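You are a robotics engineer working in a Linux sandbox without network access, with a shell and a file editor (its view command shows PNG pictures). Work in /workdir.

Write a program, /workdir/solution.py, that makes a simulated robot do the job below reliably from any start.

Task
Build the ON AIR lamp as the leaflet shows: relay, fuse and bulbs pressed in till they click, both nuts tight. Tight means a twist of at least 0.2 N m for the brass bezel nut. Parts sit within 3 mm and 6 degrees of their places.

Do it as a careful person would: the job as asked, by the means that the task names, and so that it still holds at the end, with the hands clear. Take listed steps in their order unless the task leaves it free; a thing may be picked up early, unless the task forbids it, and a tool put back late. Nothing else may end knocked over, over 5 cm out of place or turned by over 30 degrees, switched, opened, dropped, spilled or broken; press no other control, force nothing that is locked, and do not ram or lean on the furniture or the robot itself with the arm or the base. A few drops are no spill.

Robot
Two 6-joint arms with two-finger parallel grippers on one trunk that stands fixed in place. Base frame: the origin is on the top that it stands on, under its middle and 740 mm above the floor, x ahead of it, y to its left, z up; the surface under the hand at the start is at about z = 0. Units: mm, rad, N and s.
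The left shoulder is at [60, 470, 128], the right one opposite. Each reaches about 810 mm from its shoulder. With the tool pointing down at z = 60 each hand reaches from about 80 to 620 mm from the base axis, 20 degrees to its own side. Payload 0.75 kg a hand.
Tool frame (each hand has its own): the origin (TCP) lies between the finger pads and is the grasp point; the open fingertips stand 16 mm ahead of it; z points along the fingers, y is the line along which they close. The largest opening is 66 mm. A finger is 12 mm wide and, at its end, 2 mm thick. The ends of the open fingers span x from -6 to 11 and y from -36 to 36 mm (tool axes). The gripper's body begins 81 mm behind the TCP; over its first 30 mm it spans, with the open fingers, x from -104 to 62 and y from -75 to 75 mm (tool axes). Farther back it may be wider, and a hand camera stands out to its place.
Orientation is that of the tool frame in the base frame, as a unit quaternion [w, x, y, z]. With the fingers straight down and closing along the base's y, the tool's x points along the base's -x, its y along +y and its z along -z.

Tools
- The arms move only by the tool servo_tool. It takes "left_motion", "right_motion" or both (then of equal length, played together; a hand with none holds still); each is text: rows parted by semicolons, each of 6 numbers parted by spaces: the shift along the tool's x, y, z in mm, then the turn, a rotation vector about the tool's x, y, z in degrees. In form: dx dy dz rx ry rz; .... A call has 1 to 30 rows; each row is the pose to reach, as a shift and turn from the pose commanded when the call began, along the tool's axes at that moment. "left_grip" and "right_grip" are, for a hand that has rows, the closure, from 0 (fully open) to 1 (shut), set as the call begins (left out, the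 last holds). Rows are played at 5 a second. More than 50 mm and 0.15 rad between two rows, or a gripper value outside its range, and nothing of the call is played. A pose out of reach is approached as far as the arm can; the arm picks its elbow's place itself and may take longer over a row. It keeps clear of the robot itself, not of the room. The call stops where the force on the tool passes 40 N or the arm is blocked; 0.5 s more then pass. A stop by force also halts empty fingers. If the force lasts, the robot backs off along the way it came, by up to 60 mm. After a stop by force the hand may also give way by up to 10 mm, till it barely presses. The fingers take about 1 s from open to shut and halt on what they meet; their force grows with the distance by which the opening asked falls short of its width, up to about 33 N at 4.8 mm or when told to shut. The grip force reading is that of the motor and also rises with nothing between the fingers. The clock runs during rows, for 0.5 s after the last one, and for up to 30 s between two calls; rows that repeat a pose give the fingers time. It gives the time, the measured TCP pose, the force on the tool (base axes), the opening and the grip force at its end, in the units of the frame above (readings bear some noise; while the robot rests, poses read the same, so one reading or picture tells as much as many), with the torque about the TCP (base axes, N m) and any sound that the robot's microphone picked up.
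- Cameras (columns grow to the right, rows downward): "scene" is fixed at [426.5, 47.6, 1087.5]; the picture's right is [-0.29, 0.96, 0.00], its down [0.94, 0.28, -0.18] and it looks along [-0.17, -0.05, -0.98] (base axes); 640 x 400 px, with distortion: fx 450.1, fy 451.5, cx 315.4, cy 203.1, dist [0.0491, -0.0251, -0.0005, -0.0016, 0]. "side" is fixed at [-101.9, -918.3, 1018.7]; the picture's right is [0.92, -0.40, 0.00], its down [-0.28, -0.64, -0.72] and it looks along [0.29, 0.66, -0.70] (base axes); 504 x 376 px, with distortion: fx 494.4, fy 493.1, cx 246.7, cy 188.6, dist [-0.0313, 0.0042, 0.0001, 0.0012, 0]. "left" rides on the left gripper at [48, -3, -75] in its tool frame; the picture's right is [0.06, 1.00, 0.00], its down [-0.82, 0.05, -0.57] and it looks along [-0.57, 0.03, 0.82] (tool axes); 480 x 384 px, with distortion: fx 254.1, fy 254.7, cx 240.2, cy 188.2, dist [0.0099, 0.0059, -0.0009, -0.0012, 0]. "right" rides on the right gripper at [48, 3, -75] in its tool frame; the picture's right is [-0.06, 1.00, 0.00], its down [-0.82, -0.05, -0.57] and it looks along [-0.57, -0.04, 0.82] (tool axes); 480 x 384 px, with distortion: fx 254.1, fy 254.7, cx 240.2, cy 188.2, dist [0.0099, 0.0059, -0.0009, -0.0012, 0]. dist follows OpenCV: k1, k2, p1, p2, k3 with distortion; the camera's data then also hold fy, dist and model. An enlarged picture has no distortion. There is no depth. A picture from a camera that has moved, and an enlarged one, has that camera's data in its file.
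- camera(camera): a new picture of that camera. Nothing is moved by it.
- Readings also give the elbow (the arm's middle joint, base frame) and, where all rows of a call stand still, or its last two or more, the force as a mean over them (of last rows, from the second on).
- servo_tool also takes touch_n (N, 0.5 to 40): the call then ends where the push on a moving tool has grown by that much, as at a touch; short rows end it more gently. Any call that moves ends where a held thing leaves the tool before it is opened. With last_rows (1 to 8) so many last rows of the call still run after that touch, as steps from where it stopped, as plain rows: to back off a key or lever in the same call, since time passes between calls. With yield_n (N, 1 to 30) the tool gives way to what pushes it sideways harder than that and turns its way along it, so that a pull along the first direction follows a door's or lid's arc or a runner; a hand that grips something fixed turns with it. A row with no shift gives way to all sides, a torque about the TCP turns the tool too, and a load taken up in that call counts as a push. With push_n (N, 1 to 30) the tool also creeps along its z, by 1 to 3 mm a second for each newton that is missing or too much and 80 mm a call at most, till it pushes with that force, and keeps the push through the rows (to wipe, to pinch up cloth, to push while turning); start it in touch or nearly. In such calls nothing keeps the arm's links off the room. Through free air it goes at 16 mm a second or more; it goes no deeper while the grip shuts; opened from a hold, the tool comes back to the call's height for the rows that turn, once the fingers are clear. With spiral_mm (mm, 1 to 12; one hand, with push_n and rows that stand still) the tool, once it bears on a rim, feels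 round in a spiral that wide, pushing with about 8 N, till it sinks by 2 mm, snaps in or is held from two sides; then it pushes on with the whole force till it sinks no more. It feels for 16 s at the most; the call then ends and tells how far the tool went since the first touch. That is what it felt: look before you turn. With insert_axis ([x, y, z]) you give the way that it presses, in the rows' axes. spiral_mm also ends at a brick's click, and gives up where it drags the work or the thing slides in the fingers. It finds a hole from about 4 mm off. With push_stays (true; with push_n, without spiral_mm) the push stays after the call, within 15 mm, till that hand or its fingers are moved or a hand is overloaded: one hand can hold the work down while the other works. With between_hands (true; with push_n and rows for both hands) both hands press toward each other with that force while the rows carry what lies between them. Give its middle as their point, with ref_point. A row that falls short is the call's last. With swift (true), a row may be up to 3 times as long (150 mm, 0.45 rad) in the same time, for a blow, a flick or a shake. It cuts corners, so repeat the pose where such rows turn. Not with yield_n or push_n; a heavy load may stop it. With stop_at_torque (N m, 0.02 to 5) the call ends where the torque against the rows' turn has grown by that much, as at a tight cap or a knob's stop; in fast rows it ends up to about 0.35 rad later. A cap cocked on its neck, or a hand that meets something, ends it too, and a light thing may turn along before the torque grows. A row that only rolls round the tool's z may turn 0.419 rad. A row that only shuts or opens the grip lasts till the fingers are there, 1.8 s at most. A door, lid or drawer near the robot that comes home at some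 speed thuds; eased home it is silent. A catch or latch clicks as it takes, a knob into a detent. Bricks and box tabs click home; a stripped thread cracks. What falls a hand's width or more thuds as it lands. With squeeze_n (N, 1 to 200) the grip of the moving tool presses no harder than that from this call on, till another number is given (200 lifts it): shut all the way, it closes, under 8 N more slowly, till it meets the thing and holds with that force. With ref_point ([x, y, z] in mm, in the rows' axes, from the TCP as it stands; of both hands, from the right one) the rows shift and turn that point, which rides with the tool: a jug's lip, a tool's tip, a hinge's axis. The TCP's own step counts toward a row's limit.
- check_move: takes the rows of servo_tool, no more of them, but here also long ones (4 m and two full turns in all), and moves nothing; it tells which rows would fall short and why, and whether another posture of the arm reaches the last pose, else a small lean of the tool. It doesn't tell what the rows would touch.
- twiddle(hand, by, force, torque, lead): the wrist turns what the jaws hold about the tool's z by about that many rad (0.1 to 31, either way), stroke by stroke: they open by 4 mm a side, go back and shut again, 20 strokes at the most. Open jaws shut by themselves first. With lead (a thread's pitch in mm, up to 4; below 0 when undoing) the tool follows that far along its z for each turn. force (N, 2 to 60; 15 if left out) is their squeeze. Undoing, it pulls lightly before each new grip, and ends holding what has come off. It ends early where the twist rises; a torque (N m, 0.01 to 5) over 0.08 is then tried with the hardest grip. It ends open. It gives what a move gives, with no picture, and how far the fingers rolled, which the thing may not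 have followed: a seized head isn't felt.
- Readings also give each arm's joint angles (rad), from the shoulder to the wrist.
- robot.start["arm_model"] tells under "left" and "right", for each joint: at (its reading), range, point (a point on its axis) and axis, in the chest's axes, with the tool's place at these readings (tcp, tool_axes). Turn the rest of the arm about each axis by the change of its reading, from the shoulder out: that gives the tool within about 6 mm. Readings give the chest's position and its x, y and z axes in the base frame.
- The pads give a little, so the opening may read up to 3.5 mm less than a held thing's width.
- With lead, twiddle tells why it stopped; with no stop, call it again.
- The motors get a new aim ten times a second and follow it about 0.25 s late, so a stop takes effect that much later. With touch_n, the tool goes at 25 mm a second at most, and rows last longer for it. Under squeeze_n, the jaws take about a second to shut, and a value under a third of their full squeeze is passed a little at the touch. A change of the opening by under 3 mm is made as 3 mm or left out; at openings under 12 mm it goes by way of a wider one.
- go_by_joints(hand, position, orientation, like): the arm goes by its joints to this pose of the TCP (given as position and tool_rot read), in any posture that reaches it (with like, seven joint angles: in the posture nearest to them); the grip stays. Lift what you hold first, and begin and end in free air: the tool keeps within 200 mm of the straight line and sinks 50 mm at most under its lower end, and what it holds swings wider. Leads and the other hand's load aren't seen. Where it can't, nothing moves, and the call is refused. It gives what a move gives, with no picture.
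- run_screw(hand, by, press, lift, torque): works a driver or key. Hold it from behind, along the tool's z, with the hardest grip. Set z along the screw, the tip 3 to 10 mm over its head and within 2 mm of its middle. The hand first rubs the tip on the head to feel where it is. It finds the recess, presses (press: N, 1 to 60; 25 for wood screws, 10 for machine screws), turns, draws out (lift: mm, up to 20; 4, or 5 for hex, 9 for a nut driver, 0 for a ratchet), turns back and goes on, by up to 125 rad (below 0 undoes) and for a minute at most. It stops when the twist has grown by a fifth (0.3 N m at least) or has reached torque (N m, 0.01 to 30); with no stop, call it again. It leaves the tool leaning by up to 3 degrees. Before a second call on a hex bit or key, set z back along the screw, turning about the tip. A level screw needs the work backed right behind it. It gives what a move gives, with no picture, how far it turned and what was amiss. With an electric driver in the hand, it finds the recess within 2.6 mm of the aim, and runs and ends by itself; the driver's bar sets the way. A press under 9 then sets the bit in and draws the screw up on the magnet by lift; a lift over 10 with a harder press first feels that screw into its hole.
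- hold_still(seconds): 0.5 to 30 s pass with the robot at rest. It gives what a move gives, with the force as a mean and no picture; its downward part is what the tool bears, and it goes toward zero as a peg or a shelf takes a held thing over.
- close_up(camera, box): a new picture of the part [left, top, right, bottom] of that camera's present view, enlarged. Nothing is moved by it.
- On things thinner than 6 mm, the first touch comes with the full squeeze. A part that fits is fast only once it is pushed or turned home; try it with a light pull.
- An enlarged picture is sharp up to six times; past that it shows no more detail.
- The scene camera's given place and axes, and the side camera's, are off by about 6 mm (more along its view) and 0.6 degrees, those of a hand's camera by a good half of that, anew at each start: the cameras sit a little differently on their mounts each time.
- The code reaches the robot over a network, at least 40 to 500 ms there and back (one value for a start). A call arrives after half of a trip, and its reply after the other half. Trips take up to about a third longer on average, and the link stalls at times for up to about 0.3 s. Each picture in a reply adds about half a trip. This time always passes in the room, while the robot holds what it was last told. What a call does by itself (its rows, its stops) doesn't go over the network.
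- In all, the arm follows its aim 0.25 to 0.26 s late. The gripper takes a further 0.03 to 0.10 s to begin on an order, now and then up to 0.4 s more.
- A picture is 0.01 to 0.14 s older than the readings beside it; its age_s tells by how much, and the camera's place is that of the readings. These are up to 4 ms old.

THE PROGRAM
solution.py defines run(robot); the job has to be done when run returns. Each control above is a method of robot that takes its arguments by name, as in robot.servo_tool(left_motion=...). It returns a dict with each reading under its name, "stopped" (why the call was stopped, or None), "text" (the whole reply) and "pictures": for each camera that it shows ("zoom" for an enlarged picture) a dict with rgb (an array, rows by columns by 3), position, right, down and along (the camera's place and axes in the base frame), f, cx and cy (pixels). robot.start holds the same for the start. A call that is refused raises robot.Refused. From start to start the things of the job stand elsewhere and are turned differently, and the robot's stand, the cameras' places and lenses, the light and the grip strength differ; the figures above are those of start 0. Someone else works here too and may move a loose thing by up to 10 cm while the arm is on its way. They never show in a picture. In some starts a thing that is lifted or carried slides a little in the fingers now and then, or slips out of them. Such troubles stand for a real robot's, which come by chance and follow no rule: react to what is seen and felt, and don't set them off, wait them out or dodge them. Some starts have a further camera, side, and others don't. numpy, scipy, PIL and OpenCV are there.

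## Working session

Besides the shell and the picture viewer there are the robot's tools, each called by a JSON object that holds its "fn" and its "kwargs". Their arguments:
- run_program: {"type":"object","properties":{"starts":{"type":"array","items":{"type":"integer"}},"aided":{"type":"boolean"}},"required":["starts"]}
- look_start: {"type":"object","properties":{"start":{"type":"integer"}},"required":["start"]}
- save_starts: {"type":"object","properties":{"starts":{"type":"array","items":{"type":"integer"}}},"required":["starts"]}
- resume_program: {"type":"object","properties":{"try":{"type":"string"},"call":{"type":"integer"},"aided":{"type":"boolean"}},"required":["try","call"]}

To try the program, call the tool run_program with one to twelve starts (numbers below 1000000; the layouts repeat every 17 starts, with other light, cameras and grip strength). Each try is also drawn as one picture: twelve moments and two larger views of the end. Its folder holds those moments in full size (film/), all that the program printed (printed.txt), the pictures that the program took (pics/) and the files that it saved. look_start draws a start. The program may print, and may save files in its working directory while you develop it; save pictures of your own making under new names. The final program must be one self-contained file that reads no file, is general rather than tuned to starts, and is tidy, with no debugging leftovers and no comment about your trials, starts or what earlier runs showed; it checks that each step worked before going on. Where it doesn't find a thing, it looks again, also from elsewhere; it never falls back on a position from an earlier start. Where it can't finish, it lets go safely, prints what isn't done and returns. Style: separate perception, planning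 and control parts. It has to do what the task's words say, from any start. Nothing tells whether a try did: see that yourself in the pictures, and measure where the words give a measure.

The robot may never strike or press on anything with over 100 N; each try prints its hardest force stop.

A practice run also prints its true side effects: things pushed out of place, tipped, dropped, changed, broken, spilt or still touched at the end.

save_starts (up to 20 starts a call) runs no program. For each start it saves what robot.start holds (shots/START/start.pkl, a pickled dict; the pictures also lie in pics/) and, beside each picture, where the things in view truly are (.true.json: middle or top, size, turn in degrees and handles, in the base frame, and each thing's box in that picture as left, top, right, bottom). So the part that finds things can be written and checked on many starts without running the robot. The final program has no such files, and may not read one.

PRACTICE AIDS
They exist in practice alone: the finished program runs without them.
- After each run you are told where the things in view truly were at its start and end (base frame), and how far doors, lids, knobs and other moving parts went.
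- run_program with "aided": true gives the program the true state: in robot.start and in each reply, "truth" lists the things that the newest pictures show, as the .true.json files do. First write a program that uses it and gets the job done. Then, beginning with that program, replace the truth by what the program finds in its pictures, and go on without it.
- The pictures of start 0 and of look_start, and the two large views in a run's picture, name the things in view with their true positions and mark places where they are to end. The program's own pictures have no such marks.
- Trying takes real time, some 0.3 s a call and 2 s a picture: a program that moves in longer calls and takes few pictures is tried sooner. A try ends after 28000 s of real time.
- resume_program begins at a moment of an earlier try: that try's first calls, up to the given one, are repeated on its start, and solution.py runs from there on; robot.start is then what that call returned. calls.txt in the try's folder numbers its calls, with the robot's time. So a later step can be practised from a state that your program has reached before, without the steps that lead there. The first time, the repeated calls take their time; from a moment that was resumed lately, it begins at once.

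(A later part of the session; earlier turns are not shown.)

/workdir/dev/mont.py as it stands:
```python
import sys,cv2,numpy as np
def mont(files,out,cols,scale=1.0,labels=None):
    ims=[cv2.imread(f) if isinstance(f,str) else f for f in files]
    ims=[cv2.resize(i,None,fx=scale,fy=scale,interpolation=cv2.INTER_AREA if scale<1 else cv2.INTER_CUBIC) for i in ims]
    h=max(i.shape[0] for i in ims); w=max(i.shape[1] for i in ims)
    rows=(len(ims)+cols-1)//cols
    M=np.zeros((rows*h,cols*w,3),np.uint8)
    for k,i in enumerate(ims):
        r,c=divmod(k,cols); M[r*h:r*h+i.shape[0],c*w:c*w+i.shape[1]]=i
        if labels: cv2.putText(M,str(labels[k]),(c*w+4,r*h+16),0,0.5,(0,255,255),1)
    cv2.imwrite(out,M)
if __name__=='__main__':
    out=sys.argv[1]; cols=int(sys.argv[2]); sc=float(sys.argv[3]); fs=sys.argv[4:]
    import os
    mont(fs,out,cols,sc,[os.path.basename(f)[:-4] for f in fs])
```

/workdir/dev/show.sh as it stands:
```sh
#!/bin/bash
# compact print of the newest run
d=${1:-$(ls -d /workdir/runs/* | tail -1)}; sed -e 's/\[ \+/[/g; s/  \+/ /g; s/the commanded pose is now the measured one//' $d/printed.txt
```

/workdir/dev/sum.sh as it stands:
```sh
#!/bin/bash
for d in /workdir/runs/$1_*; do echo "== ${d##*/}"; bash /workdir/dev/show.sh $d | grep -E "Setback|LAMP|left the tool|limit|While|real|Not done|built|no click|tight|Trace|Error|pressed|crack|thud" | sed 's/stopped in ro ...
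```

```bash
cd /workdir; bash dev/sum.sh 040
```

```text
== 040_start1016
 tight [0. 0.34] [0.34]
 tight [0. 0.23 0.25 0.32 0.31 0.31 0.33] [0.27 0.27 0.27 0.3 0.31 0.33]
The lamp is built.
real 2710 cpu 144
== 040_start1026
 tight [0. 0.38] [0.37]
 tight [0. 0.26 0.26 0.28 0.28 0.34] [0.26 0.23 0.31 0.33 0.33]
The lamp is built.
real 2216 cpu 120
== 040_start1029
 tight [0. 0.29 0.4 ] [0.29 0.37]
 LAMP MOVED [-1.46 -0.4 0. 0. 0. -0.53]
 LAMP MOVED [-1.64 -0.23 0. 0. 0. -0.59]
 tight [0. 0.32] [0.36]
The lamp is built.
real 2641 cpu 154
== 040_start1041
S: the relay has moved.
S: the arm fell short of its way.
 LAMP MOVED [-3.18 0.37 0. 0. 0. 1.15]
 LAMP MOVED [-1.34 0.28 0. 0. 0. 0.49]
 tight [0. 0.22 0.28 0.35] [0.22 0.29 0.37]
 tight [0. 0.34 0.33] [0.27 0.32]
The lamp is built.
real 2705 cpu 202
== 040_start1058
S: the fuse has moved in the fingers.
While putting a part back: the arm fell short of its way.
 LAMP MOVED [-1.99 -5.91 0. 0. 0. 1.07]
 LAMP MOVED [-9.82 7.4 0. 0. 0. 2.02]
 tight [0. 0.25 0.29 0.35] [0.23 0.29 0.37]
 tight [0. 0.29 0.35] [0.35 0.36]
The lamp is built.
real 2605 cpu 167
== 040_start1061
 not tight [0. 0.27 0.25 0.29 0.32 0.25 0.27 0.1 ] [0.27 0.26 0.26 0.28 0.24 0.25 0.1 ]
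 tight [0. 0.22 0.35] [0.19 0.38]
 tight [0. 0.33 0.37] [0.22 0.28]
The lamp is built.
real 2521 cpu 132
== 040_start1073
 pressed 4 [-0.72 0.97 -0.92] [-3.1 4.7 0.9]
 pressed 6 [-0.74 0.99 -0.83] [-0.1 -1. 8.2]
 LAMP MOVED [-1.68 0.22 0. 0. 0. 0.6 ]
 tight [0. 0.36] [0.34]
 LAMP MOVED [-1.49 -0.07 0. 0. 0. -0.54]
 not tight [0. 0.04] [0.06]
 tight [0. 0.07 0.06 0.26 0.16 0.3 0.31 0.32] [0.01 0.03 0.19 0.18 0.2 0.27 0.28]
The lamp is built.
real 2277 cpu 140
== 040_start1079
      7 S: the bulb is not where it was seen.
ck 712 Not done: bulb, grid, lens A, lens N, lens I, lens O, lens R, bezel, nut, nut.
real 1538 cpu 262
== 040_start1084
 tight [0. 0.3 0.34 0.36] [0.31 0.27 0.31]
 not tight [0. 0.06] [-0.01]
 tight [0. 0.18 0.28 0.26 0.29 0.3 0.34] [0.21 0.24 0.26 0.25 0.23 0.33]
The lamp is built.
real 2445 cpu 132
== 040_start54
S: the bezel has been moved.
 tight [0. 0.31 0.33 0.34] [0.25 0.26 0.29]
 LAMP MOVED [-1.15 -0.59 0. 0. 0. -0.41]
 tight [0. 0.26 0.29 0.38] [0.19 0.29 0.3 ]
The lamp is built.
real 2584 cpu 138
== 040_start57
S: the bulb has moved.
 LAMP MOVED [-1.44 -2.91 0. 0. 0. 0.53]
 tight [0. 0.28 0.33] [0.22 0.31]
 tight [0. 0.22 0.3 0.35] [0.23 0.28 0.32]
The lamp is built.
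real 2464 cpu 155
== 040_start70
 [1293 ]  6 (right hand): the held thing left the tool;  
S: the arm was stopped:  6 (right hand): the held thing left the tool; .
 not tight [0. 0.14 0.1 ] [0.04 0.03]
 tight [0. 0.3 0.23 0.38] [0.23 0.23 0.32]
 not tight [0. 0.34 0.27 0.24 0.21 0.11] [0.26 0.23 0.21 0.18 0.11]
 tight [0. 0.4] [0.36]
The lamp is built.
real 2378 cpu 138
```

```bash
cd /workdir; bash dev/show.sh runs/040_start1079 | grep -B3 -A60 "SEAT bulb \[0. -120" | cut -c1-250 | head -90; ls runs/040_start1058/film
```

```text
 frame grid 0.98 [-0.01 -0.17 0.06 0.01 -0. 0. ]
 frame bezel 0.97 [-0.05 0. -0.09 0.02 -0. 0. ]
 survey: gr[102,,10] be[203,,,1] N[,,23,-408] O[,-93,-322] R[-14,339] A[-37,266] I[,48,247] nu[,144,-274] nu[,129,-212]
SEAT bulb [0. -120.] t=854
 #40 examine bulb score 0.00 moved [-0.1 0.3 -0.2] [0.4 -0.1 4. ] cal 0.2/0.06(1.00,17)
Setback: the bulb is not where it was seen.
ck 433 frame base 0.9 [0.46 -1.46 1.18 -0.09 0.03 0.01]
 frame grid 0.98 [0. -0.02 0.01 -0. 0. -0. ]
 frame bezel 0.96 [-0.01 0.05 -0.05 0. 0.01 0. ]
 survey: gr[102,,10] be[203,,,1] N[,,23,-408] O[,-93,-322] R[-14,339] A[-37,266] I[,48,247] nu[,144,-274] nu[,129,-212]
 frame base 0.9 [0.47 -1.47 1.2 -0.09 0.03 0.01]
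 frame grid 0.98 [0. -0.01 0.01 -0. 0. 0. ]
 frame bezel 0.97 [0.01 -0.03 0.03 -0. -0.01 -0. ]
 survey: gr[102,,10] be[203,,,1] N[,,23,-408] O[,-93,-322] R[-14,339] A[-37,266] I[,48,247] nu[,144,-274] nu[,129,-212]
SEAT bulb [0. -120.] t=938
 #41 examine bulb score 0.00 moved [0.6 0.2 0.3] [1. -0.5 3.4] cal 0.1/0.05(1.00,16)
Setback: the bulb is not where it was seen.
ck 479 frame base 0.9 [0.49 -1.51 1.23 -0.09 0.02 0.02]
 frame grid 0.98 [0. -0. 0. 0. -0. -0.]
 frame bezel 0.97 [0. -0. 0. 0. 0. -0.]
 survey: gr[102,,10] be[203,,,1] N[,,23,-408] O[,-93,-322] R[-14,339] A[-37,266] I[,48,247] nu[,144,-274] nu[,129,-212]
 frame base 0.9 [0.49 -1.52 1.24 -0.09 0.03 0.01]
 frame grid 0.98 [-0. 0.01 -0.01 0. -0. -0. ]
 frame bezel 0.97 [-0.01 0.03 -0.03 0. -0. -0. ]
 survey: gr[102,,10] be[203,,,1] N[,,23,-408] O[,-93,-322] R[-14,339] A[-37,266] I[,48,247] nu[,144,-274] nu[,129,-212]
SEAT bulb [0. -120.] t=1022
 #42 examine bulb score 0.19 moved [-10.1 3. -0.6] [-0. -3.1 -3. ] cal 0.2/0.02(1.00,52)
Setback: the bulb is not where it was seen.
ck 528 frame base 0.9 [0.45 -1.46 1.17 -0.09 0.03 0.01]
 frame grid 0.98 [0. -0.01 0.01 -0. 0. 0. ]
 frame bezel 0.96 [0. 0. -0. 0. -0. 0.]
 survey: gr[102,,10] be[203,,,1] N[,,23,-408] O[,-93,-322] R[-14,339] A[-37,266] I[,48,247] nu[,144,-274] nu[,129,-212]
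 frame base 0.9 [0.48 -1.49 1.21 -0.09 0.03 0.01]
 frame grid 0.98 [0. -0.01 0.01 -0. -0. 0. ]
 frame bezel 0.97 [0.01 -0.05 0.04 -0. -0.01 -0. ]
 survey: gr[102,,10] be[203,,,1] N[,,23,-408] O[,-93,-322] R[-14,339] A[-37,266] I[,48,247] nu[,144,-274] nu[,129,-212]
SEAT bulb [0. -120.] t=1113
 #43 examine bulb score 0.13 moved [-11.1 -0.8 -0.4] [0.3 10.2 15.1] cal 0.4/0.13(1.00,56)
Setback: the bulb is not where it was seen.
ck 574 frame base 0.9 [0.47 -1.49 1.21 -0.09 0.03 0.01]
 frame grid 0.98 [-0. 0. -0. 0. 0. -0.]
 frame bezel 0.97 [-0. 0.02 -0.01 0. 0. -0. ]
 survey: gr[102,,10] be[203,,,1] N[,,23,-408] O[,-93,-322] R[-14,339] A[-37,266] I[,48,247] nu[,144,-274] nu[,129,-212]
 frame base 0.9 [0.47 -1.49 1.21 -0.09 0.03 0.01]
 frame grid 0.98 [-0. 0.02 -0.01 0. -0. 0. ]
 frame bezel 0.96 [-0.01 0.01 -0.02 0. 0.01 0. ]
 survey: gr[102,,10] be[203,,,1] N[,,23,-408] O[,-93,-322] R[-14,339] A[-37,266] I[,48,247] nu[,144,-274] nu[,129,-212]
SEAT bulb [0. -120.] t=1198
 #44 examine bulb score 0.13 moved [0.5 0.1 -0.2] [-0.3 -5.3 -4.3] cal 0.4/0.13(1.00,58)
Setback: the bulb is not where it was seen.
ck 620 frame base 0.9 [0.49 -1.52 1.24 -0.09 0.02 0.02]
 frame grid 0.98 [0. -0.01 0.01 -0. 0. -0. ]
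 frame bezel 0.97 [0. 0. 0. -0. -0.01 -0. ]
 survey: gr[102,,10] be[203,,,1] N[,,23,-408] O[,-93,-322] R[-14,339] A[-37,266] I[,48,247] nu[,144,-274] nu[,129,-212]
 frame base 0.9 [0.49 -1.51 1.23 -0.09 0.02 0.01]
 frame grid 0.98 [0. -0.01 0.01 -0. -0. 0. ]
 frame bezel 0.96 [0. -0.03 0.03 -0. 0. 0. ]
 survey: gr[102,,10] be[203,,,1] N[,,23,-408] O[,-93,-322] R[-14,339] A[-37,266] I[,48,247] nu[,144,-274] nu[,129,-212]
SEAT bulb [0. -120.] t=1281
 #45 examine bulb score 0.00 moved [-1. -0.2 -0.5] [1.6 2.1 -0. ] cal 0.4/0.18(0.85,144)
Setback: the bulb is not where it was seen.
ck 666 frame base 0.9 [0.49 -1.52 1.23 -0.09 0.02 0.01]
 frame grid 0.98 [-0.01 0.02 -0.01 0. 0. -0. ]
 frame bezel 0.96 [-0. 0.02 -0.02 0. 0. -0. ]
 survey: gr[102,,10] be[203,,,1] N[,,23,-408] O[,-93,-322] R[-14,339] A[-37,266] I[,48,247] nu[,144,-274] nu[,129,-212]
 frame base 0.9 [0.51 -1.54 1.27 -0.09 0.02 0.01]
 frame grid 0.98 [-0. 0. -0. 0. -0. 0.]
 frame bezel 0.96 [0. -0.01 0.01 0. -0.01 0. ]
 survey: gr[102,,10] be[203,,,1] N[,,23,-408] O[,-93,-322] R[-14,339] A[-37,266] I[,48,247] nu[,144,-274] nu[,129,-212]
SEAT bulb [0. -120.] t=1367
 #46 examine bulb score 0.00 moved [-10. 3.3 0.2] [0.2 5.1 0.1] cal 0.5/0.20(0.81,160)
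Setback: the bulb is not where it was seen.
ck 712 Not done: bulb, grid, lens A, lens N, lens I, lens O, lens R, bezel, nut, nut.
real 1538 cpu 262
 
00_0s.png
01_60s.png
02_121s.png
03_185s.png
04_298s.png
05_453s.png
06_713s.png
07_933s.png
08_1147s.png
09_1341s.png
10_1656s.png
11_1977s.png
```

View /workdir/runs/040_start1058/film.png

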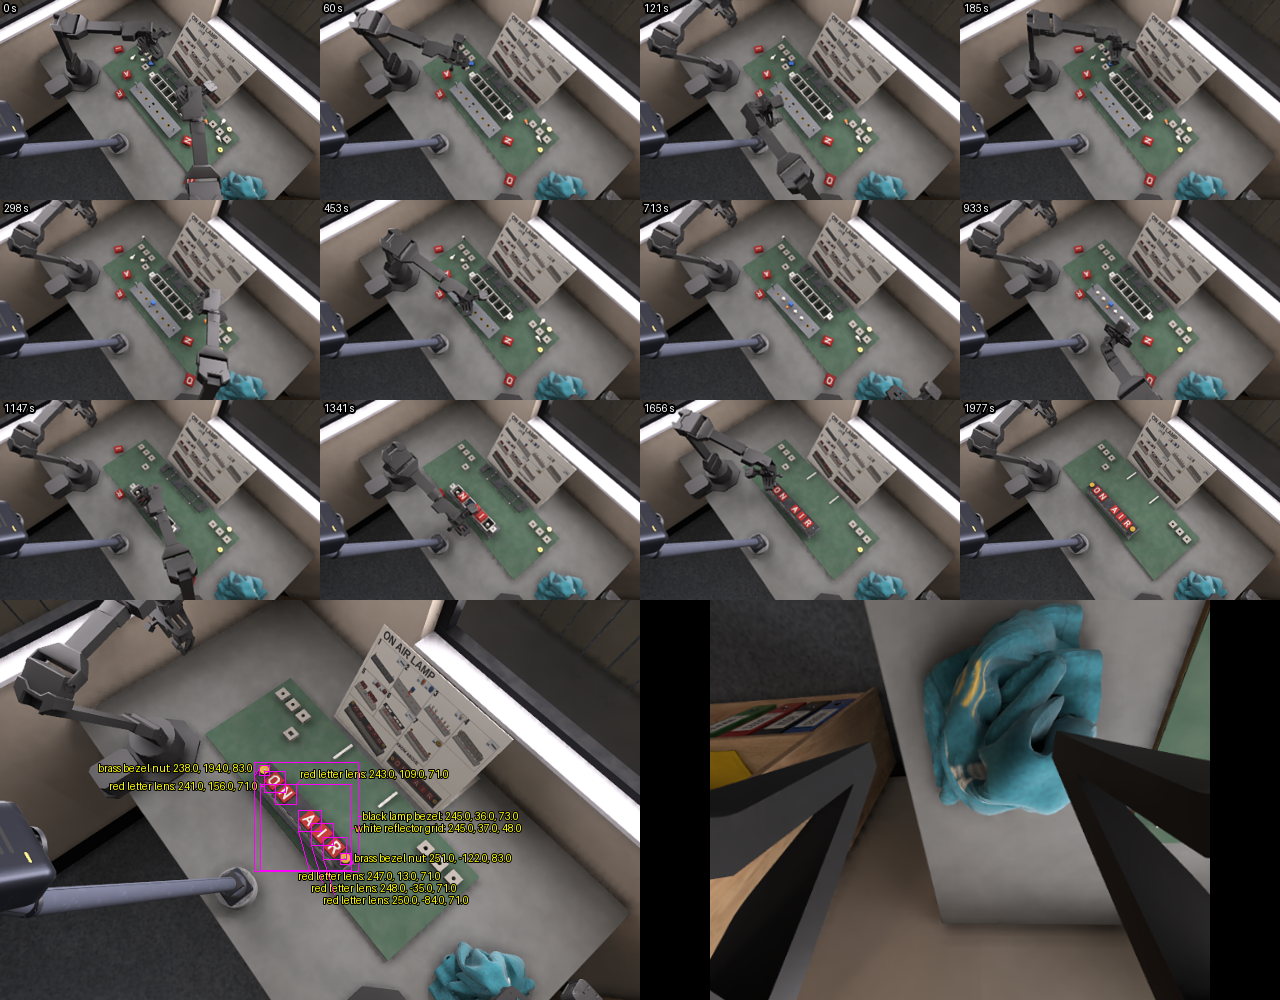

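```bash
cd /workdir; bash dev/show.sh runs/040_start1079 | grep -E "survey|SEAT|plan" | cut -c1-260 | head -24; ls runs/040_start1079 | tr '\n' ' '; ls runs/040_start1079/pics | head -14;  python dev/mont.py /tmp/m.png 4 0.75 runs/040_start1079/fit040[ab].jpg runs/040_start1079/fit042[ab].jpg runs/040_start1079/fit044[ab].jpg runs/040_start1079/fit046[ab].jpg
```

```text
 survey: gr[102,,10] be[203,,,1] N[,,23,-408] O[,-93,-322] R[-14,339] A[-37,266] I[,48,247] re[255,361] fu[,205,-233] nu[,144,-274] nu[,129,-212] bu[,191,-286] bu[108,371] bu[,,78,-195] bu[,78,434]
ck 71 SEAT relay [12. 24.] t=172
 plan relay: left lean 115B w21.6 gap 7 G[21.9 0. 1.2] cost 0.1+0.6+0.2 stopover [88. 300. 18.]
 plan relay: left lean 45B w21.6 gap 7 G[17.6 0. 27.6] cost 0.5+0.7+0.3 
ck 142 SEAT fuse [-14. 24.] t=299
 plan fuse: right lean 180A w28.8 gap 7 G[2. 14.4 10.5] cost 0.0+2.5+0.0 stopover [56. -270. 17.]
 plan fuse: right lean 55B w14.1 gap 7 G[18.4 0. 25. ] cost 0.1+1.0+0.9 
ck 223 SEAT bulb [0. -24.] t=447
 plan bulb: left lean 45A w18.1 gap 7 G[-15. 0. 29.] cost 1.2+1.1+0.3 
ck 270 SEAT bulb [0. 72.] t=542
 plan bulb: left lean 45A w18.1 gap 7 G[-16.7 0. 29.2] cost 0.2+1.0+0.2 
ck 311 SEAT bulb [0. -72.] t=624
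 plan bulb: right lean 45A w18.1 gap 7 G[-15. 0. 29.] cost 0.5+1.1+0.3 
ck 356 SEAT bulb [0. 120.] t=714
 plan bulb: right lean 35B w18.1 gap 7 G[17.2 0. 25.7] cost 0.2+0.9+0.3 
 survey: gr[102,,10] be[203,,,1] N[,,23,-408] O[,-93,-322] R[-14,339] A[-37,266] I[,48,247] nu[,144,-274] nu[,129,-212]
SEAT bulb [0. -120.] t=854
 survey: gr[102,,10] be[203,,,1] N[,,23,-408] O[,-93,-322] R[-14,339] A[-37,266] I[,48,247] nu[,144,-274] nu[,129,-212]
 survey: gr[102,,10] be[203,,,1] N[,,23,-408] O[,-93,-322] R[-14,339] A[-37,266] I[,48,247] nu[,144,-274] nu[,129,-212]
SEAT bulb [0. -120.] t=938
 survey: gr[102,,10] be[203,,,1] N[,,23,-408] O[,-93,-322] R[-14,339] A[-37,266] I[,48,247] nu[,144,-274] nu[,129,-212]
 survey: gr[102,,10] be[203,,,1] N[,,23,-408] O[,-93,-322] R[-14,339] A[-37,266] I[,48,247] nu[,144,-274] nu[,129,-212]
SEAT bulb [0. -120.] t=1022
 survey: gr[102,,10] be[203,,,1] N[,,23,-408] O[,-93,-322] R[-14,339] A[-37,266] I[,48,247] nu[,144,-274] nu[,129,-212]
calls.txt ck0071.pkl ck0142.pkl ck0223.pkl ck0270.pkl ck0311.pkl ck0356.pkl ck0396.pkl ck0433.pkl ck0479.pkl ck0528.pkl ck0574.pkl ck0620.pkl ck0666.pkl ck0712.pkl film film.png fit003.pkl fit003a.jpg fit018.pkl fit018a.jpg fit019.pkl fit019a.jpg fit019b.jpg fit031.pkl fit031a.jpg fit040.pkl fit040a.jpg fit040b.jpg fit041.pkl fit041a.jpg fit041b.jpg fit042.pkl fit042a.jpg fit042b.jpg fit043.pkl fit043a.jpg fit043b.jpg fit044.pkl fit044a.jpg fit044b.jpg fit045.pkl fit045a.jpg fit045b.jpg fit046.pkl fit046a.jpg fit046b.jpg pics printed.txt solution.py 000_left.json
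000_left.png
000_right.json
000_right.png
000_scene.json
000_scene.png
000_side.json
000_side.png
007_scene.json
007_scene.png
008_zoom.json
008_zoom.png
009_zoom.json
009_zoom.png
```

View /tmp/m.png

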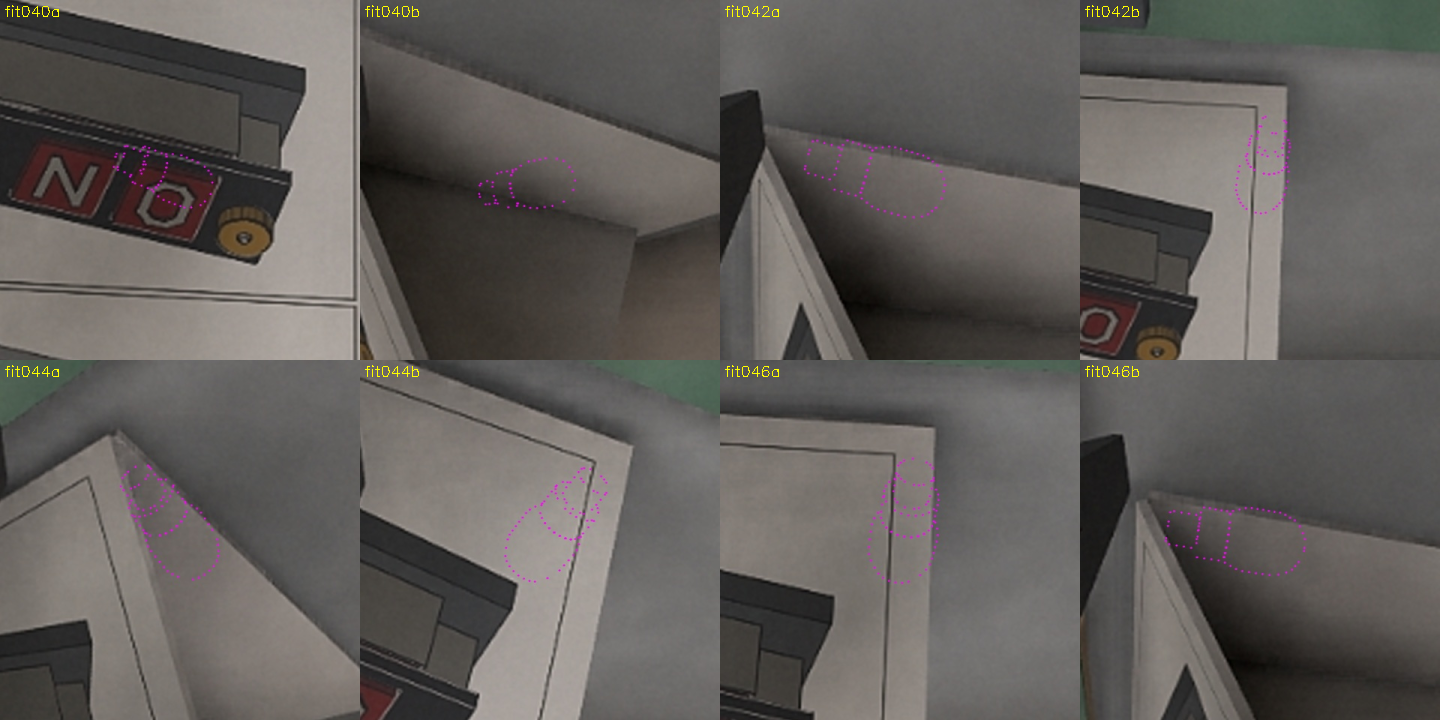

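View /workdir/runs/040_start1079/film/11_1394s.png

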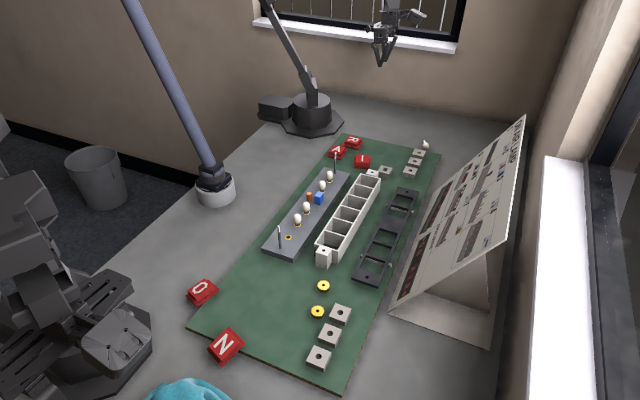

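```bash
cd /workdir; bash dev/show.sh runs/040_start1058 | grep -B22 -A34 "fuse has moved in" | cut -c1-220; echo; echo ======; bash dev/show.sh runs/040_start1041 | grep -B14 -A14 "fell short" | cut -c1-220
```

```text
ck 140 SEAT fuse [-14. 24.] t=274
 #10 examine fuse score 0.83 moved [-1.4 -0.2 0.6] [-5.6 2.1 -1.7] cal 0.5/0.01(0.98,169)
 plan fuse: right lean 55B w14.1 gap 7 G[18.4 0. 23.5] cost 1.2+0.8+0.8 
 #11 hover fuse score 0.77 moved [0. -0. -0.] [-0.1 0. -0.1] cal 0.3/0.15(0.94,142)
 grasp off [0.6 0.14 -3.26] closed 12.6 14.1
 #12 in hand fuse score 0.84 moved [-0.2 0.1 -0. ] [-0. -0.3 0. ] cal 0.3/0.11(0.88,121)
 #13 in hand fuse score 0.62 moved [1.7 0. -0.7] [-0.3 0.4 0.4] cal 1.2/0.20(0.97,309)
 seat [0.1 0.16] 0.97 412
 lined up 0.28 5 sunk -0.85 [0.66 1.21] [-1.2 -4.9 7.2]
 aimed anew [0.66 1.21]
 lined up 0.35 5 sunk -0.96 [1.31 0.19] [-1. -6.6 6.7]
 aimed anew [0.91 -0.54]
 lined up 0.39 4 sunk 0.73 [0.34 -0.17] [-1.1 -6.9 6.4]
 push 7 [-0.54 -0.51 6.99] [0.7 -1.8 7.4]
 push 12 [-0.46 -0.33 5.25] [-0.9 -2.9 14.8]
 push 12 [-0.25 -0.07 5.26] [-0.2 -3.2 14.5]
 push 18 [-0.17 -0.2 4.15] [1.2 -0.4 18.2]
 push 24 [-0.92 -1.03 -1.64] [0.5 0.9 19.8]
 push 30 [-1.12 -1.23 -5.74] [-0.3 -4.1 33.9]
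 [365 hold_still] [('right', array([80., 27., 106., -92., 28., 115.]), array([0.2, 2.9, 1.8, 1.6, -1. , 0.2]))]
 #14 in hand fuse score 0.37 moved [-6.7 0. -6.8] [-0.1 0.6 0.1] 
 inserted [-1.09 -1.23 -5.72] 0.8 [-0.3 -3. 34. ]
Setback: the fuse has moved in the fingers.
 [367 hold_still] [('right', array([80., 27., 106., -92., 28., 115.]), array([0.2, 2.9, 1.8, 1.7, -1. , 0.2]))]
 resume True [-0.11 -0.15 -0.03]
While putting a part back: the arm fell short of its way.
ck 201 frame base 0.89 [-1.99 -5.91 0.18 -0.07 -0.65 1.07]
 LAMP MOVED [-1.99 -5.91 0. 0. 0. 1.07]
 frame grid 1.0 [-0.09 -0.05 0.21 -0.05 0.01 -0.01]
 frame bezel 0.99 [0.22 0.18 -0.6 0.08 -0.05 0.04]
 survey: gr[110,,,0] be[204,,,1] I[,70,441] N[,,25,-242] A[,,5,262] O[,-91,-386] R[-96,189] nu[,122,-376] nu[,233,-332] bu[,157,-327] bu[243,412] fu[-17,,17] bu[134,283] bu[,94,336] bu[,241,-281]
SEAT fuse [-14. 24.] t=384
 #15 examine fuse score 0.74 moved [1.2 1.4 -5.2] [-2. 0.1 -0. ] cal 0.2/0.06(0.94,451)
 plan fuse: left lean 0B w14.1 gap 7 G[0. 0. 27.] cost 0.0+0.6+0.1 
 #16 hover fuse score 0.69 moved [-0. 0.3 -0.3] [-0.3 0.3 -0. ] cal 0.5/0.13(0.83,346)
 grasp off [0.72 -0.02 0.34] closed 12.6 14.1
 [432 hold_still] [('left', array([64., 21., 90., 5., 67., 33.]), array([-0.1, -3.2, -1.2, 0. , -0.1, -0.1]))]
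 #17 in hand fuse score 0.64 moved [0.9 0. 0.6] [-0.2 3.2 -0. ] cal 0.2/0.07(0.10,212)
 LAMP MOVED [-9.82 7.4 0. 0. 0. 2.02]
 #18 in hand fuse score 0.98 moved [0.1 0. 0. ] [-0. 0.2 -0. ] cal 0.2/0.06(0.96,139)
 seat [0.03 0.04] 1.0 197
 lined up 0.22 3 sunk 0.04 [0.45 -0.4 ] [-0.9 0.2 5.5]
 push 7 [0.64 -0.37 6.98] [2.4 -5.7 10.3]
 push 12 [0.76 -0.17 6.27] [2.2 -5.3 12.6]
 push 12 [0.75 -0.08 6.11] [2.2 -4.2 13.8]
 push 18 [0.61 -0.07 5.39] [2.1 -4.6 16.9]
 [450 servo_tool] heard: snap 
 push 24 [-0.96 1.13 -0.48] [2.4 -8.6 16.5]
 inserted [-0.96 1.13 -0.48] 0.69 [2.4 -8.6 16.5]
 seat [-0.33 0.07] 0.97 530
 #19 inspect fuse score 0.88 moved [0.1 0.1 0.1] [-0.1 -0.2 0. ] cal 0.7/0.15(0.93,349)
 height 0.15 
ck 256 SEAT bulb [0. -24.] t=459
 #20 examine bulb score 0.83 moved [-0.1 -0.1 1.2] [-0.8 -0.9 -0.4] cal 0.3/0.18(0.91,312)
 plan bulb: left lean 45A w18.1 gap 7 G[-16.7 0. 29.2] cost 1.0+1.0+0.3 
 #21 hover bulb score 0.82 moved [-0.1 -0.2 -0.5] [0.1 0.1 -1. ] cal 0.5/0.21(0.90,280)
 grasp off [0.58 -1.03 0.14] closed 16.3 18.1

======
 #97 hover nut score 0.87 moved [-0.2 0. 0.4] [2.1 -0.1 0. ] cal 0.6/0.17(0.90,336)
 grasp off [-0.43 -0.02 -0.35] closed 24.7 25.2
 #98 in hand nut score 0.58 moved [-1.5 0.1 -2. ] [-0. -1. 0.] cal 0.5/0.14(0.96,220)
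 #99 in hand nut score 0.86 moved [0. 0.1 0. ] [0. 0.4 -0. ] cal 0.4/0.06(0.95,212)
 seat [-0.14 -0.03] 0.88 41
 lined up 0.45 6 sunk 0.42 [0.56 0.78] [-1.4 -6.1 3.1]
 [1545 servo_tool] the right tool went since the first touch: [0.2, 1.4, -2.8] | stopped in row 3 (right hand): it sank and bears again, or is held from two sides;  
 resume True [0.1 -0.02 0.17]
 #100 in hand nut score 0.51 moved [0.3 0. 0.1] [0. -0.4 -0. ] 
 inserted [2.1 2.83 10.19] 1.57 [2.2 11.1 -0.3]
 #101 in hand nut score 0.52 moved [-1.5 -0.1 0.6] [-0. 25. 0.] cal 0.4/0.06(0.94,246)
 seat [-0.3 0.07] 0.92 38
 [1556 servo_tool] right hand out of reach, approached as far as the arm can: row 5 (row 5: the arm can't take that pose from this posture; short by 14.0 mm and 0.07 rad) 
 resume True [0.54 0.2 0.7 ]
Setback: the arm fell short of its way.
ck 828 frame bezel 0.97 [-0.03 0. 1.1 0.01 -0.06 0.01]
 survey: nu[,122,-376] nu[,234,-336]
SEAT nut [0. 158.] t=1582
 #102 examine nut score 0.86 moved [0.2 -0.8 -0.3] [-2.2 0.5 -0. ] cal 0.2/0.11(0.99,197)
 plan nut: right lean 50B w25.2 gap 7 G[8.5 0. 20.5] cost 0.3+1.9+1.0 
 #103 hover nut score 0.85 moved [-0.1 0. 0.3] [2.2 -0.1 0. ] cal 0.5/0.20(0.94,323)
 grasp off [0.38 -0.25 -0.22] closed 23.1 25.2
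 #104 in hand nut score 0.89 moved [0.2 -0. 0. ] [-0.1 -1. 0.1] cal 0.4/0.11(0.99,208)
 #105 in hand nut score 0.89 moved [0.1 0.1 -0. ] [0. 0.2 -0. ] cal 0.6/0.05(0.94,216)
 seat [-0.22 -0.02] 0.95 41
 lined up 0.32 1 sunk 5.75 [-0.1 -0.05] [-2. -7.6 0. ]
 #106 in hand nut score 0.89 moved [-0.1 -0. -0. ] [-0. 1. 0.] 
 inserted [0.34 0.55 6.24] 0.87 [-0.8 -0.4 4.9]
 seat [0.02 0.08] 0.92 87
```

```bash
cd /workdir; bash dev/show.sh runs/040_start1058 | grep -B14 -A8 "9.82" | cut -c1-200; echo =====;  bash dev/show.sh runs/040_start54 | grep -B5 -A8 "bezel has been moved" | cut -c1-200; echo ====; bash dev/show.sh runs/040_start70 | grep -B8 -A14 "left the tool; \.$" | cut -c1-200; grep -h "aimed anew" runs/040*/printed.txt | wc -l; grep -h "first touch" runs/040*/printed.txt | wc -l;  grep -h "first touch" runs/034*/printed.txt | wc -l
```

```text
 resume True [-0.11 -0.15 -0.03]
While putting a part back: the arm fell short of its way.
ck 201 frame base 0.89 [-1.99 -5.91 0.18 -0.07 -0.65 1.07]
 LAMP MOVED [-1.99 -5.91 0. 0. 0. 1.07]
 frame grid 1.0 [-0.09 -0.05 0.21 -0.05 0.01 -0.01]
 frame bezel 0.99 [0.22 0.18 -0.6 0.08 -0.05 0.04]
 survey: gr[110,,,0] be[204,,,1] I[,70,441] N[,,25,-242] A[,,5,262] O[,-91,-386] R[-96,189] nu[,122,-376] nu[,233,-332] bu[,157,-327] bu[243,412] fu[-17,,17] bu[134,283] bu[,94,336] bu[,241,-281]
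SEAT fuse [-14. 24.] t=384
 #15 examine fuse score 0.74 moved [1.2 1.4 -5.2] [-2. 0.1 -0. ] cal 0.2/0.06(0.94,451)
 plan fuse: left lean 0B w14.1 gap 7 G[0. 0. 27.] cost 0.0+0.6+0.1 
 #16 hover fuse score 0.69 moved [-0. 0.3 -0.3] [-0.3 0.3 -0. ] cal 0.5/0.13(0.83,346)
 grasp off [0.72 -0.02 0.34] closed 12.6 14.1
 [432 hold_still] [('left', array([64., 21., 90., 5., 67., 33.]), array([-0.1, -3.2, -1.2, 0. , -0.1, -0.1]))]
 #17 in hand fuse score 0.64 moved [0.9 0. 0.6] [-0.2 3.2 -0. ] cal 0.2/0.07(0.10,212)
 LAMP MOVED [-9.82 7.4 0. 0. 0. 2.02]
 #18 in hand fuse score 0.98 moved [0.1 0. 0. ] [-0. 0.2 -0. ] cal 0.2/0.06(0.96,139)
 seat [0.03 0.04] 1.0 197
 lined up 0.22 3 sunk 0.04 [0.45 -0.4 ] [-0.9 0.2 5.5]
 push 7 [0.64 -0.37 6.98] [2.4 -5.7 10.3]
 push 12 [0.76 -0.17 6.27] [2.2 -5.3 12.6]
 push 12 [0.75 -0.08 6.11] [2.2 -4.2 13.8]
 push 18 [0.61 -0.07 5.39] [2.1 -4.6 16.9]
 [450 servo_tool] heard: snap 
=====
 inserted [-0.25 0.07 -0.17] 0.16 [-0.9 -0.8 20.6]
 seat [0.13 -0.16] 0.9 566
 #16 inspect bulb score 0.88 moved [0.1 -0.1 0.4] [0.2 -0.2 0. ] cal 0.7/0.10(0.91,484)
 height 0.41 
ck 195 SEAT bulb [0. 72.] t=474
Setback: the bezel has been moved.
ck 201 frame base 0.93 [-0.13 -0.45 1.75 -0.2 0.23 0.03]
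 frame grid 1.0 [-0.02 -0.05 -0.14 -0.05 -0.01 0.02]
 frame bezel 0.99 [-0.02 -0.12 -0.16 0.07 0.03 0.02]
 survey: gr[110,,,0] be[203,,,1] R[-67,338] O[,-89,-109] I[163,457] A[,32,266] N[,-87,-348] nu[,142,-395] nu[,138,-274] bu[222,316] bu[,227,-372] bu[,167,-233] bu[158,400]
SEAT bulb [0. 72.] t=494
 #17 examine bulb score 0.85 moved [0.1 -0.1 0.9] [-1.5 2. 3.1] cal 0.3/0.06(0.94,272)
 plan bulb: left lean 65B w18.1 gap 2.5 G[23.8 0. 20.6] cost 0.9+1.0+1.1 
 #18 hover bulb score 0.72 moved [-0.1 -0. 0.1] [0.2 -0.3 -0.2] cal 0.0/0.06(0.95,270)
====
 height -0.15 
ck 653 SEAT bezel [0. 0.] t=1268
 #80 examine bezel score 0.97 moved [0.1 0.1 -0.1] [-0. -0.2 -0.1] cal 0.1/0.08(0.91,213)
 plan bezel: right lean 25B w58 gap 7 G[7.5 -0. 17.4] cost 0.2+1.0+0.0 
 #81 hover bezel score 0.94 moved [0. 0. 0.] [0. -0.1 -0. ] cal 0.2/0.06(0.98,176)
 grasp off [-0.14 -0.49 -0.28] closed 57.6 58
 [1293 servo_tool] stopped in row 6 (right hand): the held thing left the tool;  
 resume True [0.01 -0.29 -0.13]
Setback: the arm was stopped: stopped in row 6 (right hand): the held thing left the tool; .
ck 673 frame grid 0.99 [0.02 -0.09 0.29 0. -0.44 -0.17]
 frame bezel 0.99 [-1.44 -1.1 0.13 -0.01 0.14 0.35]
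 survey: be[202,,-1] nu[,144,-309] nu[,,57,-232]
SEAT bezel [0. 0.] t=1305
 #82 examine bezel score 0.96 moved [0.1 0. -0.2] [0.1 -0. 0. ] cal 0.1/0.03(1.00,17)
 plan bezel: right lean 12B w58 gap 7 G[6.8 -0. 17.1] cost 0.5+1.0+0.0 
 #83 hover bezel score 0.95 moved [-0.1 0. 0.1] [-0. 0.1 -0. ] cal 0.2/0.05(0.96,177)
 grasp off [-0.12 -0.28 -0.33] closed 57.6 58
 #84 in hand bezel score 0.98 moved [-1. -0. -1.7] [0.1 -0.1 -0.2] cal 0.1/0.02(0.92,89)
 #85 in hand bezel score 0.96 moved [0.1 -0. -0.2] [-0. 0.1 0. ] cal 0.2/0.10(0.92,101)
 seat [0. 0.] 0.0 0
 lined up 0.38 0 sunk 5.04 [-0.35 -0.37] [-1.7 -0.9 1. ]
 #86 in hand bezel score 0.90 moved [0. 0.1 -0.4] [0.1 -0.1 -0. ] 
 inserted [0.26 -0.3 -0. ] 0.1 [0.3 -0.6 8.1]
23
19
27
```

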